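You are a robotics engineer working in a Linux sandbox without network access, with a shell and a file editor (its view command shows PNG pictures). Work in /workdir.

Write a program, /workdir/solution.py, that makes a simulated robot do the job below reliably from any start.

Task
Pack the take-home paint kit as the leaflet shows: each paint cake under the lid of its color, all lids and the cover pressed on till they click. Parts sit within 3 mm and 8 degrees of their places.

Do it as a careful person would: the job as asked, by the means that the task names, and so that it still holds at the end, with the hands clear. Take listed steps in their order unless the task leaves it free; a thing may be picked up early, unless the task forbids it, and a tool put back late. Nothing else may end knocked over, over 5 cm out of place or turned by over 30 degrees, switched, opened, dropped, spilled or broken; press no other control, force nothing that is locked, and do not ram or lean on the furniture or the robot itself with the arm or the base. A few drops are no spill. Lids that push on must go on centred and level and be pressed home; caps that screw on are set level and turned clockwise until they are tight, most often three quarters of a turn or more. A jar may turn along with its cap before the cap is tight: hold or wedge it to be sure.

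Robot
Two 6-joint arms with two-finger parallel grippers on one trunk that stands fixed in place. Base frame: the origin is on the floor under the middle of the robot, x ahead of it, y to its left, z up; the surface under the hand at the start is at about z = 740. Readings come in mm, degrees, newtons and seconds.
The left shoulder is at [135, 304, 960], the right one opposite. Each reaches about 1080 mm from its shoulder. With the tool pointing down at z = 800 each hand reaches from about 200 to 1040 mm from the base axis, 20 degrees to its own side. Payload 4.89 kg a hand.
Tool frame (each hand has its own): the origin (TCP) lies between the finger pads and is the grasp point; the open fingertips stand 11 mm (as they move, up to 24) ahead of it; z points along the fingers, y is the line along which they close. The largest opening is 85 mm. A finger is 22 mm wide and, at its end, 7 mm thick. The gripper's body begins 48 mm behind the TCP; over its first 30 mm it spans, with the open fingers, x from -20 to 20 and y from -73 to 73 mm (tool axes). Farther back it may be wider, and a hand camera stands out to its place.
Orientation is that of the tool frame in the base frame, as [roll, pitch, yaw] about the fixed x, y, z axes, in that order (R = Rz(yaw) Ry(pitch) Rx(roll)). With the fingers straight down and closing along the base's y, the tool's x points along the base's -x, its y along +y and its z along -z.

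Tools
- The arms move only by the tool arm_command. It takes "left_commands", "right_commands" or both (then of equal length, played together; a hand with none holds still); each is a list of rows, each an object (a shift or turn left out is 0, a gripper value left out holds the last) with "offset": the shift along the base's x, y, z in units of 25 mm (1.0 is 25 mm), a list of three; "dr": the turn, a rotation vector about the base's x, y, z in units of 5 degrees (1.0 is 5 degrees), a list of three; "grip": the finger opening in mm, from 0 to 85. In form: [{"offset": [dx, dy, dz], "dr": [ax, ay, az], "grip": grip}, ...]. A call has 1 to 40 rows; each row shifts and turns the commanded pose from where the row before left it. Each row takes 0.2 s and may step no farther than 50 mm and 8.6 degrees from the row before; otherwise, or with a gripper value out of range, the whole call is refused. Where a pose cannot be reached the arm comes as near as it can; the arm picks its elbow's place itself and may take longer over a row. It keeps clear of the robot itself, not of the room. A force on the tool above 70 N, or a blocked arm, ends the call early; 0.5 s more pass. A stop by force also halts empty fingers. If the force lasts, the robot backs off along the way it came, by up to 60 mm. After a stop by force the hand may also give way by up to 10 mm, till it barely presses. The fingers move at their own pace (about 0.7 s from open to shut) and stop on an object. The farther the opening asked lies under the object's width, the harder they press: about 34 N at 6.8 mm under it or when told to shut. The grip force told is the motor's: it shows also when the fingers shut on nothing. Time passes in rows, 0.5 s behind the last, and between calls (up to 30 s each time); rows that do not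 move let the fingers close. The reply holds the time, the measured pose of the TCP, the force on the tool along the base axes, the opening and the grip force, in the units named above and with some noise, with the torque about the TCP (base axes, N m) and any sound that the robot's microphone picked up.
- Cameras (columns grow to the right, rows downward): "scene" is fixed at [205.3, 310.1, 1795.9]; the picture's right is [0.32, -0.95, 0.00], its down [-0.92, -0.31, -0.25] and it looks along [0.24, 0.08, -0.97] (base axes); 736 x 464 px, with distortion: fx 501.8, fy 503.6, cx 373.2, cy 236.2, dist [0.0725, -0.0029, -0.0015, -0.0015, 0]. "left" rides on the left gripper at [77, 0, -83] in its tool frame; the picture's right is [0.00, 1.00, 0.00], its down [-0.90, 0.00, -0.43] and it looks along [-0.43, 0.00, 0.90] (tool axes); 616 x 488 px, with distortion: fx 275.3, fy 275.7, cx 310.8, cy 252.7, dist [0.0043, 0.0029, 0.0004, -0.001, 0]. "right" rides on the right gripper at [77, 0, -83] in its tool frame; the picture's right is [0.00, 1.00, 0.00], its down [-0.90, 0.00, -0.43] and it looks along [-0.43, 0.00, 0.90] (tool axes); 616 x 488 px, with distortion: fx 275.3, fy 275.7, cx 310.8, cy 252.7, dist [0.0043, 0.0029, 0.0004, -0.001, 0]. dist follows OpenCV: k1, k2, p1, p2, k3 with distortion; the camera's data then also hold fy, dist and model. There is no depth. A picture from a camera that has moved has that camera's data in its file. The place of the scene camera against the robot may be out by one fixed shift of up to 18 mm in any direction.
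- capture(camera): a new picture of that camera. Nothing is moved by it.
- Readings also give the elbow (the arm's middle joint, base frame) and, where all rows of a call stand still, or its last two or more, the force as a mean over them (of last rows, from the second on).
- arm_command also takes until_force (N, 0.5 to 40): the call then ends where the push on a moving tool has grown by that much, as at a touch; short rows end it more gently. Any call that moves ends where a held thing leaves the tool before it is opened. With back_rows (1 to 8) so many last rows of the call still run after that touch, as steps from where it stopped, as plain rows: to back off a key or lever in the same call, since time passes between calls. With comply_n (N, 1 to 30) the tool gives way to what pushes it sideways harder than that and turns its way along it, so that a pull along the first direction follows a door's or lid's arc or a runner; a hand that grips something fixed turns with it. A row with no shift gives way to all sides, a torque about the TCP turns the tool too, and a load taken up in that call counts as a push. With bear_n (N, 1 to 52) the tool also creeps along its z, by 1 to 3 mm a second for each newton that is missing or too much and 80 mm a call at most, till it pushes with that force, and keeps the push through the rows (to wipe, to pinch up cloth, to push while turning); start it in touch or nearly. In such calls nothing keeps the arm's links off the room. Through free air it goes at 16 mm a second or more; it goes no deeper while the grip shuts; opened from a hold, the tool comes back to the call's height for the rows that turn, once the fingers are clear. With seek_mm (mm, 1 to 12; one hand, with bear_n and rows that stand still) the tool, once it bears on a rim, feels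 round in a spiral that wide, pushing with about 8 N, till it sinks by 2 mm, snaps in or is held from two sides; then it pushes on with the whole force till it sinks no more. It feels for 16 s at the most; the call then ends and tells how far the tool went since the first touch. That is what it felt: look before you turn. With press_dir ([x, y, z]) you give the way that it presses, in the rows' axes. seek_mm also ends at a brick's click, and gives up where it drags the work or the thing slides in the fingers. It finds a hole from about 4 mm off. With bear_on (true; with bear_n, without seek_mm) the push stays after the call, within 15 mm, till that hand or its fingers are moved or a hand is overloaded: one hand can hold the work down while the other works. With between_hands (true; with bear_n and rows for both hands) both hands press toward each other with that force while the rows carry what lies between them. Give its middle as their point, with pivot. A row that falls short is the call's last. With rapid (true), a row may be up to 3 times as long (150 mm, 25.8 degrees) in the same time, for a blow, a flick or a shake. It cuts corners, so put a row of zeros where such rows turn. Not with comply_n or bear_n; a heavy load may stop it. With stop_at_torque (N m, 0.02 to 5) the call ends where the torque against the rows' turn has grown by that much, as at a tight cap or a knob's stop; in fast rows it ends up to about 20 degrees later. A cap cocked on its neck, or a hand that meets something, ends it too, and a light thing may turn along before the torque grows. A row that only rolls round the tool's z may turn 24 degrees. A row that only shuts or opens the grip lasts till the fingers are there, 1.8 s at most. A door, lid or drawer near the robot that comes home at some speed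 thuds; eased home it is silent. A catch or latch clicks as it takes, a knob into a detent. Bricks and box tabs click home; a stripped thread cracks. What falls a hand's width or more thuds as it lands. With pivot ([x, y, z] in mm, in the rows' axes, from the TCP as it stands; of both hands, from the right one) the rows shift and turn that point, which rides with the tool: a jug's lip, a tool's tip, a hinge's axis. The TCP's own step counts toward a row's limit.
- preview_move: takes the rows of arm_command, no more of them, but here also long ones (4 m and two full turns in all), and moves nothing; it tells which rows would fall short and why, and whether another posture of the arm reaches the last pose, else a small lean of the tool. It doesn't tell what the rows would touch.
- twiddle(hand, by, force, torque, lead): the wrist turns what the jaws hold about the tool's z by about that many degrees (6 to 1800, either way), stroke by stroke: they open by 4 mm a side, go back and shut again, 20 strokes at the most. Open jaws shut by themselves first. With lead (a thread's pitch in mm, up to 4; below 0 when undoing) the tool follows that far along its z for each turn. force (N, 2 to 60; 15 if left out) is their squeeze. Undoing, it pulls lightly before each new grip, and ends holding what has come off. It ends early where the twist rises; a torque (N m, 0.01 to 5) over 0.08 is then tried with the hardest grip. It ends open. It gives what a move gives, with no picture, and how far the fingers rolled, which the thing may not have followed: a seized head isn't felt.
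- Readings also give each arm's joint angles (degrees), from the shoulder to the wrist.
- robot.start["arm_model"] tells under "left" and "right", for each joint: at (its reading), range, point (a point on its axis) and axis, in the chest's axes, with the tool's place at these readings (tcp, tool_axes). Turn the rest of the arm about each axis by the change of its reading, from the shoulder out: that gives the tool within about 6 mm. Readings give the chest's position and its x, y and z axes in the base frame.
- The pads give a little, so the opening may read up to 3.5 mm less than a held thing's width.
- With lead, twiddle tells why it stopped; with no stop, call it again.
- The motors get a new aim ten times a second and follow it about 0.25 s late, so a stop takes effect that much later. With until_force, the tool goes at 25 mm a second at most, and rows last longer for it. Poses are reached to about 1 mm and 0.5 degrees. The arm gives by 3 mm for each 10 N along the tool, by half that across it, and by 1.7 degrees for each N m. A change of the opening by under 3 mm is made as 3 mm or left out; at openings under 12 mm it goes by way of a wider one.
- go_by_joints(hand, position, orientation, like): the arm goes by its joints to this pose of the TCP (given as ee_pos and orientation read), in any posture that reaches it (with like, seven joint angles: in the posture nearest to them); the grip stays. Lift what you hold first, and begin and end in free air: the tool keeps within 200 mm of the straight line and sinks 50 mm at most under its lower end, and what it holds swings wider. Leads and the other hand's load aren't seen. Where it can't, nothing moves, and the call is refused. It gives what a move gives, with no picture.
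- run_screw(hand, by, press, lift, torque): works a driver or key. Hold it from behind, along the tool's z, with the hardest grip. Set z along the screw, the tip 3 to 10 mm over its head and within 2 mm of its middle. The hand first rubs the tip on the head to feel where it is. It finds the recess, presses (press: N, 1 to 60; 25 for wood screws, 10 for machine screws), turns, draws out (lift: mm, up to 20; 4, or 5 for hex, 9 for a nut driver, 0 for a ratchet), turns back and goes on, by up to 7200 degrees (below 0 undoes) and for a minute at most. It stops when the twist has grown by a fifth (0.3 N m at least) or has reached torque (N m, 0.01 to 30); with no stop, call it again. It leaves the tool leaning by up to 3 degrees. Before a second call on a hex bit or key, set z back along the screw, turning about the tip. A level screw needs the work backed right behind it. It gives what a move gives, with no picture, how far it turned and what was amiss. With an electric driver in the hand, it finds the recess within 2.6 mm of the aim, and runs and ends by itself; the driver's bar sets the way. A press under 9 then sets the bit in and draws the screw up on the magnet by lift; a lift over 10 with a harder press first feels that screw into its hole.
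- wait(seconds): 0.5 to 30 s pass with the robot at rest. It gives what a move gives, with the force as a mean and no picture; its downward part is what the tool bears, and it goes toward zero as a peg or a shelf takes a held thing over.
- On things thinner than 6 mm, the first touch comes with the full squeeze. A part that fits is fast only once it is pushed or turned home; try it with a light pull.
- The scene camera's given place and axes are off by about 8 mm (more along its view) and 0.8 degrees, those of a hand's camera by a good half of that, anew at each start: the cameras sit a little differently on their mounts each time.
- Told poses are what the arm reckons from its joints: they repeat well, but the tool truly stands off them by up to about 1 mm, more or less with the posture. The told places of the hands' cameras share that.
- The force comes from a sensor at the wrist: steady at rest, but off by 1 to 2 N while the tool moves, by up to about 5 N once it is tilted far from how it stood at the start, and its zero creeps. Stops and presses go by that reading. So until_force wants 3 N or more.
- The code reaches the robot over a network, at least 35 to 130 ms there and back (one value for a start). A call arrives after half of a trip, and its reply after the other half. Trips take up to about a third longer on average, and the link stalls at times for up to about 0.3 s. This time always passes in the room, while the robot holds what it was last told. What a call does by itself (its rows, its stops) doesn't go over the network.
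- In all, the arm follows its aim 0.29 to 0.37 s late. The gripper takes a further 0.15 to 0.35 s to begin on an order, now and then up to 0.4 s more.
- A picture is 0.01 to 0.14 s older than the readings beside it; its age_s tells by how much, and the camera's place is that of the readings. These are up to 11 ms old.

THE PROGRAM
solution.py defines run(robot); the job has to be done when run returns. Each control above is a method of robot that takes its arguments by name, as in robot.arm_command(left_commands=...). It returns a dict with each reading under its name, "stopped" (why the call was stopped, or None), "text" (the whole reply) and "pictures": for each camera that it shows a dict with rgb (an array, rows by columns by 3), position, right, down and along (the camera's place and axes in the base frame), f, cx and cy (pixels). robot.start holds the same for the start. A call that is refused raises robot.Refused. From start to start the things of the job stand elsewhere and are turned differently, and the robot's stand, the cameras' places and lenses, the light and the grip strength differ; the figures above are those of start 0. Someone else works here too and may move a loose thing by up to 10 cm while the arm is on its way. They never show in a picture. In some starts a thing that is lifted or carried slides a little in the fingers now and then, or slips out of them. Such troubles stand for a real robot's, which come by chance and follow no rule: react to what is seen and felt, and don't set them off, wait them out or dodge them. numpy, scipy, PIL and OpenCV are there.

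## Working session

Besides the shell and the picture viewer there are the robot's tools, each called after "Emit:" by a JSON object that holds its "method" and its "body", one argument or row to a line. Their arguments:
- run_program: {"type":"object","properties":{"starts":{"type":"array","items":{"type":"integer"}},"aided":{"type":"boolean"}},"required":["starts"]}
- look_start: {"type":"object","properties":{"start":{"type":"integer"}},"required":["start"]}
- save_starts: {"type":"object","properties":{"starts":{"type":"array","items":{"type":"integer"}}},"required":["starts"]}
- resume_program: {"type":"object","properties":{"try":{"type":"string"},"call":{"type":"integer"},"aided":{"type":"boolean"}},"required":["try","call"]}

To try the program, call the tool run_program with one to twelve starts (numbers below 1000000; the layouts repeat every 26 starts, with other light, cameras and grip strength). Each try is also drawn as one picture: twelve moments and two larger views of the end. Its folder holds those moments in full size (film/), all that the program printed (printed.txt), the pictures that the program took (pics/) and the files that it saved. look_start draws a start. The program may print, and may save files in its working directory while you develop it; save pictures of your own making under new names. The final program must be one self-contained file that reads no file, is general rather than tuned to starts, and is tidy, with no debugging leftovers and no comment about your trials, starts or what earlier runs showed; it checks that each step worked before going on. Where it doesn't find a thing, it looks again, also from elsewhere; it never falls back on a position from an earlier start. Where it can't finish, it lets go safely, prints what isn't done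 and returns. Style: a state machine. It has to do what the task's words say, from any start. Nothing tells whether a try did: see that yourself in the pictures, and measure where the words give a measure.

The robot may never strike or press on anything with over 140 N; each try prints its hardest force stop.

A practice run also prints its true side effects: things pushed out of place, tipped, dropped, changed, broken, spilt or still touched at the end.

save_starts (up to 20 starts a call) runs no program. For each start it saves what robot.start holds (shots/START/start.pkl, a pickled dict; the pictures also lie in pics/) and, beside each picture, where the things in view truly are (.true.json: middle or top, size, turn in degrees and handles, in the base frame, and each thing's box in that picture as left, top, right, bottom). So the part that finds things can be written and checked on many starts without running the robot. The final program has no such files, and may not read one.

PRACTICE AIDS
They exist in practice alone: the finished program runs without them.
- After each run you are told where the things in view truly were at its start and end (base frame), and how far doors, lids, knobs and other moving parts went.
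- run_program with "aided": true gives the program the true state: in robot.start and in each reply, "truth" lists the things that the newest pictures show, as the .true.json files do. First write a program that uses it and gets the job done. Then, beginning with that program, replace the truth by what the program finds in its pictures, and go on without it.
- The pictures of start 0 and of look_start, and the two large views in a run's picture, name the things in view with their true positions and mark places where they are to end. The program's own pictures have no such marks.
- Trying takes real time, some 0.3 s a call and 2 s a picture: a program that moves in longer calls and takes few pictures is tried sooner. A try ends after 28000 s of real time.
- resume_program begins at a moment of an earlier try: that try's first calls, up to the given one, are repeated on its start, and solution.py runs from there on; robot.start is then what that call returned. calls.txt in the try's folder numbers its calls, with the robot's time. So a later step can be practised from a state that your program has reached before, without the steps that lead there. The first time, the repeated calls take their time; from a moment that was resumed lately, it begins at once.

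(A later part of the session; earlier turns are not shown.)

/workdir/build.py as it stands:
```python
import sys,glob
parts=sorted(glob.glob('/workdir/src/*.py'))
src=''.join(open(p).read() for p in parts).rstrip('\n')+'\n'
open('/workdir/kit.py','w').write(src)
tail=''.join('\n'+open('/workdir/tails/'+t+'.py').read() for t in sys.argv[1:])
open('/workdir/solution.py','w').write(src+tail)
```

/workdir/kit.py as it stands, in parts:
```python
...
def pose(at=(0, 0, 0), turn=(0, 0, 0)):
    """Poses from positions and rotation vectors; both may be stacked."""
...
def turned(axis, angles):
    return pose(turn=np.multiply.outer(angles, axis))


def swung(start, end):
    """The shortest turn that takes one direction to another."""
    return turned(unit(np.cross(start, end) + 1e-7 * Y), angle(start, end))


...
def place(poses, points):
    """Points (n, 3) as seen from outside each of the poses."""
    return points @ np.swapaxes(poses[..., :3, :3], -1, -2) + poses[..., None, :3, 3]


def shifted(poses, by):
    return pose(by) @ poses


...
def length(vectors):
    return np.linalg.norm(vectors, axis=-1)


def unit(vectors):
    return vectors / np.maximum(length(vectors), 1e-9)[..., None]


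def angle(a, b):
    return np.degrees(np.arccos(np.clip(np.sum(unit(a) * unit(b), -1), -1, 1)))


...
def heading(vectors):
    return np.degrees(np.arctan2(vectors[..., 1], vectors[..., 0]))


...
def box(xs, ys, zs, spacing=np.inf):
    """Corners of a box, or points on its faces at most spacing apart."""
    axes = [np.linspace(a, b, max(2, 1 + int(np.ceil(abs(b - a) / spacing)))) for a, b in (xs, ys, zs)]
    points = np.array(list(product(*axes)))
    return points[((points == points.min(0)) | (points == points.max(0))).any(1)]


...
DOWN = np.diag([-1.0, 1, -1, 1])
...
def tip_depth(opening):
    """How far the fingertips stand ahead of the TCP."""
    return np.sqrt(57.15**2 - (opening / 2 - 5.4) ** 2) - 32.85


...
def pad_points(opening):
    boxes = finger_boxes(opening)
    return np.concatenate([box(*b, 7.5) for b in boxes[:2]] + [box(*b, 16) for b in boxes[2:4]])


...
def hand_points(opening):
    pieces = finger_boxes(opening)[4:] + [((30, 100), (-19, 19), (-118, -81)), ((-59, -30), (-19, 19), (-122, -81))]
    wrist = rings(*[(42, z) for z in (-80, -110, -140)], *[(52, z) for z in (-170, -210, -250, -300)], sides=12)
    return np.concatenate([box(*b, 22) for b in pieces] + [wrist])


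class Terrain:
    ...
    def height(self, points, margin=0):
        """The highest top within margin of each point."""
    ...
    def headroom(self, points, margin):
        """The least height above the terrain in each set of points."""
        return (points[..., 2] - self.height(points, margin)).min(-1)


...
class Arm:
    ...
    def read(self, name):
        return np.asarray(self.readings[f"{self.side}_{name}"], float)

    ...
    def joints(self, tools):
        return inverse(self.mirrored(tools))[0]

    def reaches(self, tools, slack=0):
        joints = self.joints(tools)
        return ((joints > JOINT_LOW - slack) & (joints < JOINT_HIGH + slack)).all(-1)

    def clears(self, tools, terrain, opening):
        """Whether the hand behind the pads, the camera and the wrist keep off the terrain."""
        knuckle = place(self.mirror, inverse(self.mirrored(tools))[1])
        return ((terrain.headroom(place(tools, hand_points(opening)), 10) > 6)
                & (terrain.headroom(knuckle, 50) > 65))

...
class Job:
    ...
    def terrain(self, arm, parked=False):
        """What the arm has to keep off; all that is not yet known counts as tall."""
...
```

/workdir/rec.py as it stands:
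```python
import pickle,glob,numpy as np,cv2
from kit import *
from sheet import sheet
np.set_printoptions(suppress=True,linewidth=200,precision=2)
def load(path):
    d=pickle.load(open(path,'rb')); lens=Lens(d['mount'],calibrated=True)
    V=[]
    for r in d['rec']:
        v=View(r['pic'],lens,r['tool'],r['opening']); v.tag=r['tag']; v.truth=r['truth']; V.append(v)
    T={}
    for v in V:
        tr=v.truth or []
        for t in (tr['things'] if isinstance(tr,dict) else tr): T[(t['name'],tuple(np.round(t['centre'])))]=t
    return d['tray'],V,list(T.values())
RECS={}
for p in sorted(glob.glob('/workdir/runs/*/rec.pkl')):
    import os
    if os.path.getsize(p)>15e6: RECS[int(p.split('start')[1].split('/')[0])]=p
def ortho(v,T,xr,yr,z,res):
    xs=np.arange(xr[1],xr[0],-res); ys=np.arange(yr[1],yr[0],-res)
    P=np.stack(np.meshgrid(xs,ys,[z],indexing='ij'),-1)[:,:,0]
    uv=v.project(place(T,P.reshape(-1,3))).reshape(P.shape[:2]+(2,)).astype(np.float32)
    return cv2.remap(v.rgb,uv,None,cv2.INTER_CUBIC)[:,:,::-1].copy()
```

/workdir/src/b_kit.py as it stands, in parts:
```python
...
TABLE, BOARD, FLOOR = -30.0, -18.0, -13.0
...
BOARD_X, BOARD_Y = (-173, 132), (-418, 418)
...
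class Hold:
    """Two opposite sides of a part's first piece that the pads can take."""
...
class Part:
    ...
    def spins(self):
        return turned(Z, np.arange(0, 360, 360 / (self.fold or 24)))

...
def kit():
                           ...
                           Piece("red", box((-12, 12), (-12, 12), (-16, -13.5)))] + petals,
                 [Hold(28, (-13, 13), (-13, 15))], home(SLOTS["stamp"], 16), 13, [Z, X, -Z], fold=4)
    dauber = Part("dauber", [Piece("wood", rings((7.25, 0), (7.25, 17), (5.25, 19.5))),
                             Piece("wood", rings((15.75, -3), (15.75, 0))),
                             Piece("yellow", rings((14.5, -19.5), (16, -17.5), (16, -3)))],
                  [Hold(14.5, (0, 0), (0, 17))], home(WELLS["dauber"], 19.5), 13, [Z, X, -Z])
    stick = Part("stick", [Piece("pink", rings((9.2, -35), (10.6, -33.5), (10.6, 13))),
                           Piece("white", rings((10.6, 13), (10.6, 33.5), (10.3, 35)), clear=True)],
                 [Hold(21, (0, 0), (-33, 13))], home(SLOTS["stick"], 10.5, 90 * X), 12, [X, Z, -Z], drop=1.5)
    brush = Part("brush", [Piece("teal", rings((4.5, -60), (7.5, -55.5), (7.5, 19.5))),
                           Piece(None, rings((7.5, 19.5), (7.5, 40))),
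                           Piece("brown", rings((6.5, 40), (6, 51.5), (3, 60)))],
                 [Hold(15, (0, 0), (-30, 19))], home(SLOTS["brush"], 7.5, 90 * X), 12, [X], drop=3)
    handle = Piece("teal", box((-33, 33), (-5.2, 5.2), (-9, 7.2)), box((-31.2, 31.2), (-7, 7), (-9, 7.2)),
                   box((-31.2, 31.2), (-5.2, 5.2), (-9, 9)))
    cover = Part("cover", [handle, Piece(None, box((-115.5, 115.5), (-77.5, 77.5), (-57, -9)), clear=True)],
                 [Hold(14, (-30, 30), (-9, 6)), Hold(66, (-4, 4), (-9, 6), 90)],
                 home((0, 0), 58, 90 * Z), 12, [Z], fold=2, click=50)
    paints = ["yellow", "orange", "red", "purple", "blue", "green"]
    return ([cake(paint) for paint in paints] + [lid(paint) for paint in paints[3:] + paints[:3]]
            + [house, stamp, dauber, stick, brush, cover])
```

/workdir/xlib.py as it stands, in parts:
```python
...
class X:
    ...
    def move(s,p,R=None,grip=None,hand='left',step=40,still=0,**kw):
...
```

View /workdir/v/a.png

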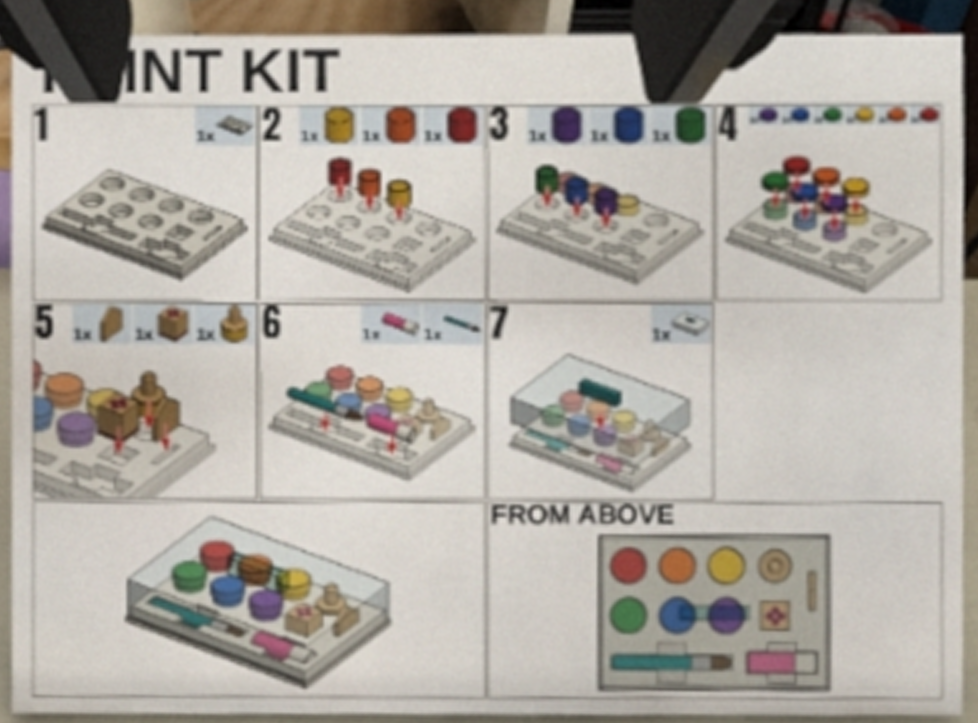

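```bash
cd /workdir && cat > src/f_plan.py <<'E'

# ------------------------------------------------------------ planning a move

HOVER = 45.0  # how far from a grasp the straight approach begins
CLEARANCE = 1.2  # the least room under the fingertips


@dataclass
class Move:
    """How an arm takes a part from one pose to another."""
    cost: float
    arm: Arm
    part: Part
    width: float
    grasp: np.ndarray  # the tool in the part's frame
    source: np.ndarray
    opening: float
    target: np.ndarray
    release: float
    final: bool = False  # whether the target is the part's place in the tray


@lru_cache(None)
def grasps(part, hold):
    """Tool poses, in the part's frame, that hold it well, and how much speaks against each."""
    face = np.unique(box(hold.xs, (0, 0), hold.zs, 1.0), axis=0)
    hand = np.concatenate([pad_points(hold.width + 3), pad_points(hold.width + 18), hand_points(hold.width)])
    asides = (0, -4, 4, -8, 8) + (-15, 15, -24, 24) * int(part.long)
    aside, depth = np.array(list(product(asides, (3, 4, 5, 6, 7, 8, 9, 10.5, 12, 14, 16, 19, 22, 26)))).T
    found, costs = [], []
    for lean in turned(Y, np.arange(-180, 180, 7.5)) @ DOWN:
        x, _, z = (face @ lean[:3, :3]).T
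        tips = np.outer(x.mean() + aside, X) + np.outer(z.min() + depth, Z)
        inside = np.minimum(11 - abs(x - tips[:, :1]), tips[:, 2:] - z)
        share = (inside > 1.2) / (inside > 1.2).sum(1, keepdims=True).clip(1)
        middle = share @ face
        extent = np.sqrt(12 * abs(share @ (face**2).sum(1) - (middle**2).sum(1)))
        tools = turned(Z, hold.spin) @ lean @ pose(tips - tip_depth(hold.width) * Z)
        good = (extent > 3.5) & (inside.max(1) > 2.9)
        points = place(tools, hand)
        for piece in part.pieces:
            beyond = np.maximum(piece.points.min(0) - points, points - piece.points.max(0))
            good &= beyond.max(-1).min(-1) > CLEARANCE
        found.append(tools[good])
        costs.append(12 / extent[good] + 5 / inside.max(1)[good] + 0.04 * length(middle[good]))
    return np.concatenate(found), np.concatenate(costs)


def withdrawn(tools, distance):
    """Tool poses moved as nearly upward as they can be while the pads stay in their planes."""
    closing = tools[..., :3, 1]
    return shifted(tools, distance * unit(Z - closing * closing[..., 2:]))


def stations(arm, tools, width, gaps, terrain):
    """How much speaks against each tool pose (inf if unusable), and how wide the fingers open there."""
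    shape, tools = tools.shape[:-2], tools.reshape(-1, 4, 4)
    tilt, incline = angle(tools[:, :3, 2], -Z), abs(angle(tools[:, :3, 1], Z) - 90)
    tips = box((-11, 11), (-width / 2 - 7, width / 2 + 7), (tip_depth(width),) * 2)[::2]
    live = np.flatnonzero((tilt < 68) & (incline < 35))
    live = live[terrain.headroom(place(tools[live], tips), 1) > CLEARANCE]
    costs, openings = np.full(len(tools), np.inf), np.zeros(len(tools))
    for some in np.array_split(live, 1 + len(live) // 3000) if len(live) else ():
        some = some[arm.reaches(tools[some]) & arm.reaches(withdrawn(tools[some], HOVER + 15))]
        some = some[arm.clears(tools[some], terrain, width + gaps[0])]
        _, _, elbow, _, side, roll = arm.joints(tools[some]).T
        posture = ((tilt[some] / 35) ** 2 + (incline[some] / 14) ** 2 + (40 - elbow).clip(0) / 12
                   + (abs(side - 90) / 60) ** 2 + (roll / 170) ** 2 + (abs(roll) - 150).clip(0) / 8)
        for spare in gaps:
            pads = np.concatenate([pad_points(width), pad_points(width + spare)])
            points = place(tools[some], pads)
            tight, fair, roomy = (terrain.headroom(points, margin) for margin in (1, 3, 6))
            free = (tight > CLEARANCE) & (terrain.headroom(place(withdrawn(tools[some], 20), pads), 2) > CLEARANCE)
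            cost = posture + 2 * (fair < CLEARANCE) + 0.7 * (roomy < CLEARANCE) + 0.6 * (tight < 2.4) + gaps[0] / spare
            better = free & (cost < costs[some])
            costs[some[better]], openings[some[better]] = cost[better], width + spare
    return costs.reshape(shape), openings.reshape(shape)


def best_move(arm, part, targets, here, there):
    """The cheapest way for an arm to take a part to one of the targets, or None.

    here and there are the terrains for picking it up and for putting it down.
    """
    at = part.at
    if not part.fold and abs(at[2, 2]) < 0.999:
        at = at @ turned(Z, heading(at[2, :3]))  # so that its y lies level
    sources, moves = at @ part.spins(), []
    for hold in part.holds if len(targets) else ():
        tools, costs = grasps(part, hold)
        picks, openings = stations(arm, sources[:, None] @ tools, hold.width, (18, 9), here)
        good = np.flatnonzero(np.isfinite(picks.min(0)))
        puts, releases = stations(arm, targets[:, None] @ tools[good], hold.width, (9, 4.5), there)
        total = costs[good] + picks.min(0)[good] + puts.min(0)
        if np.isfinite(total).any():
            k = total.argmin()
            i, j = picks[:, good[k]].argmin(), puts[:, k].argmin()
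            moves.append(Move(total[k], arm, part, hold.width, tools[good[k]], sources[i], openings[i, good[k]],
                              targets[j], releases[j, k]))
    return cheapest(moves)


def cheapest(moves):
    return min(filter(None, moves), key=lambda move: move.cost, default=None)


def resting_places(part, up, tray, terrain, arms):
    """Poses of a part on the roomiest free spots of the board that all these arms reach."""
    cells = np.array(list(product(np.arange(*BOARD_X, 22), np.arange(*BOARD_Y, 22), [BOARD])))
    turns = (turned(Z, np.arange(0, 360, 15))[:, None] @ swung(up, Z) @ turned(Z, [0, 180])).reshape(-1, 4, 4)
    spots = place(tray, cells)
    room = sum(terrain.height(spots, margin) < spots[:, 2] + 1 for margin in (30, 45, 60, 80, 105))
    far = np.max([length((spots - arm.base)[:, :2]) for arm in arms], 0)
    merit = room - abs(far - 680) / 150 - (far - 880).clip(0) / 15
    found = []
    while len(found) < 3 and merit.max() > -12:
        best = merit.argmax()
        poses = shifted(turns, cells[best] + part.depth(turns[0]) * Z)
        feet = place(poses, part.shell)
        on_board = ((feet[..., :2] > (BOARD_X[0] + 6, BOARD_Y[0] + 6))
                    & (feet[..., :2] < (BOARD_X[1] - 6, BOARD_Y[1] - 6))).all((1, 2))
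        good = on_board & (terrain.headroom(place(tray, feet), 15) > -1)
        if good.any():
            found.append(tray @ poses[good])
        merit[length(cells - cells[best]) < (70 if good.any() else 1)] = -np.inf
    return np.concatenate(found + [np.zeros((0, 4, 4))])
E
python - <<'E'
import re
p='/workdir/src/b_kit.py'; s=open(p).read()
s=s.replace("[Hold(21, (0, 0), (-33, 13))]","[Hold(21, (0, 0), (-33, 33))]").replace("[Hold(15, (0, 0), (-30, 19))]","[Hold(15, (0, 0), (-30, 30))]")
open(p,'w').write(s)
E
python build.py; timeout 1500 python t6.py 0 1 2 3 4 5 6 7 8 9 10 14 | cut -c1-230
```

```text
0 [0.96 1.   1.11] [199. -14. -30.] -3.5 (array([197., -12.]), np.float64(-3.5)) 0.1 0.5
  green cake   0.75 [  2.4   0.6  -2.7]  90/ 90 0.3s | purple lid   0.85 [  0.0  -0.0  -0.0]  26/  0 0.1s | house        0.00 [  1.4   0.4  -0.9]   0/  0 0.0s
  stamp        0.54 [  1.0   0.2  -1.8]  97/ 90 4.0s | dauber       0.53 [  1.6   0.4  -0.5]   0/  0 2.0s | brush        0.55 [ -0.0   0.0  -0.0]  89/  0 0.7s
  cover        0.65 [  0.0   0.0   0.0]   0/ -1 0.5s
1 [0.99 1.   1.02] [181. -78. -30.] 1.5 (array([179., -72.]), np.float64(1.0)) 0.1 0.5
  blue cake    0.67 [ -0.4  -0.7  -1.5]   0/  0 0.3s | purple lid   0.60 [ -2.1  -1.7  -3.4] 127/  0 0.2s | blue lid     0.65 [ -0.7  -1.9  -1.5]   0/  0 0.2s
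  house        0.00 [ -1.5  -1.8  -1.5]   0/  0 0.0s | stamp        0.59 [ -1.2  -2.0  -2.4]  28/ 26 4.4s | dauber       0.57 [ -0.8  -0.6  -1.0]   0/  0 2.0s
  brush        0.61 [ -1.2  -2.2  -2.3]  78/ 14 0.7s
2 [0.96 1.   1.04] [181.  90. -30.] -0.5 (array([181.,  90.]), np.float64(-0.5)) 0.1 0.4
  green cake   0.63 [  1.7  -0.7  -0.0]  90/ 90 0.3s | house        0.00 [  0.0  -0.4  -1.7]   0/  0 0.0s | dauber       0.60 [  0.6   0.4  -1.2]   0/  0 2.0s
3 [0.96 1.   1.05] [173.   6. -30.] -3.5 (array([173.,   8.]), np.float64(-3.5)) 0.1 0.4
  red cake     0.73 [ -2.5  -3.5  -5.7]  84/ 90 0.3s | house        0.00 [ -0.2  -1.8  -0.5]   0/  0 0.0s | dauber       0.62 [  0.3  -1.9  -0.1]   0/  0 1.7s
4 [0.91 1.   1.09] [191.  72. -30.] -0.5 (array([191.,  72.]), np.float64(-1.0)) 0.1 0.4
  purple lid   0.73 [  0.0  -0.0   0.0]   0/ 34 0.2s | house        0.57 [  1.5  -0.6  -0.2]   1/  0 0.0s | stamp        0.52 [  0.1  -0.7  -0.3]  90/ 90 3.1s
  dauber       0.65 [  0.5  -0.6   0.6]   0/  0 1.4s
5 [1.   1.   1.01] [187. -84. -30.] -8.5 (array([187., -82.]), np.float64(-9.0)) 0.1 0.4
  purple lid   0.83 [  0.0   0.0  -0.0]  31/  0 0.1s | orange lid   0.76 [ -1.2   0.9   3.5]  16/  0 0.1s | house        0.66 [ -1.2   0.4  -0.3]   0/  0 0.0s
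  dauber       0.66 [ -0.4   0.1   1.2]  33/ 31 1.6s
6 [0.95 1.   1.09] [177.  54. -30.] 4.5 (array([175.,  54.]), np.float64(4.5)) 0.1 0.4
  green lid    0.67 [ -1.4  -1.8  -0.9]   0/  0 0.1s | house        0.56 [ -1.4  -1.2  -1.3]   2/  0 0.0s | stamp        0.67 [ -0.7  -1.4  -0.9]   0/  0 3.8s
  dauber       0.59 [ -0.7  -0.8  -0.4]   0/  0 1.7s
7 [0.97 1.   1.03] [153.   2. -30.] -0.0 (array([153.,   0.]), np.float64(-0.0)) 0.1 0.4
  yellow cake  0.78 [ -1.0  -2.2  -3.9]  91/ 90 0.3s | green cake   0.69 [ -0.3  -1.1  -3.6]  26/ 29 0.3s | purple lid   0.76 [ -0.1  -2.2  -4.1]  26/ 26 0.1s
  orange lid   0.84 [ -0.8  -1.3  -3.3]  33/ 34 0.1s | house        0.00 [ -0.3  -1.2  -2.1]   0/  0 0.0s | dauber       0.54 [  0.1  -1.0  -1.6]   0/  0 1.7s
  brush        0.45 [  0.0   0.0  -0.0]  93/  0 0.6s | cover        0.68 [  0.0   0.0   0.0]  24/ -1 0.4s
8 [0.97 1.   1.04] [177.  94. -30.] -2.5 (array([177.,  92.]), np.float64(-2.0)) 0.1 0.4
  house        0.00 [ -1.4   1.5  -1.7]   0/  0 0.0s | dauber       0.57 [ -1.0   2.2  -1.2]   0/  0 1.5s | cover        0.65 [  0.0   0.0   0.0]   0/ -1 0.4s
9 [0.96 1.   1.1 ] [175. -12. -30.] -1.0 (array([175., -10.]), np.float64(-1.5)) 0.1 0.4
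  green cake   0.68 [  0.5   0.9  -0.0]  89/ 90 0.3s | house        0.64 [ -0.0   1.2  -0.9]   1/  0 0.0s | dauber       0.57 [ -0.5   1.9  -1.0]   0/  0 1.4s
  brush        0.48 [  0.0   0.0  -0.0]  91/  0 0.7s
10 [0.89 1.   1.1 ] [201.   2. -30.] -4.0 (array([197.,   0.]), np.float64(-3.5)) 0.1 0.3
  house        0.00 [ -1.1  -1.4  -1.4]   0/  0 0.0s | dauber       0.59 [ -0.5  -0.4  -1.0]   0/  0 1.6s | stick        0.61 [ -0.7  -1.3  -1.6]  73/ 16 0.3s
  brush        0.86 [ -0.2  -2.4  -0.6]  89/109 0.6s
14 [0.93 1.   1.08] [193. -64. -30.] -0.5 (array([191., -64.]), np.float64(-0.0)) 0.1 0.3
  house        0.61 [  1.4   0.8  -1.9]   1/  0 0.0s | dauber       0.65 [  1.1   1.3  -0.8]   0/  0 1.3s | brush        0.80 [  1.6   0.9  -0.8]  89/ 18 0.3s
```

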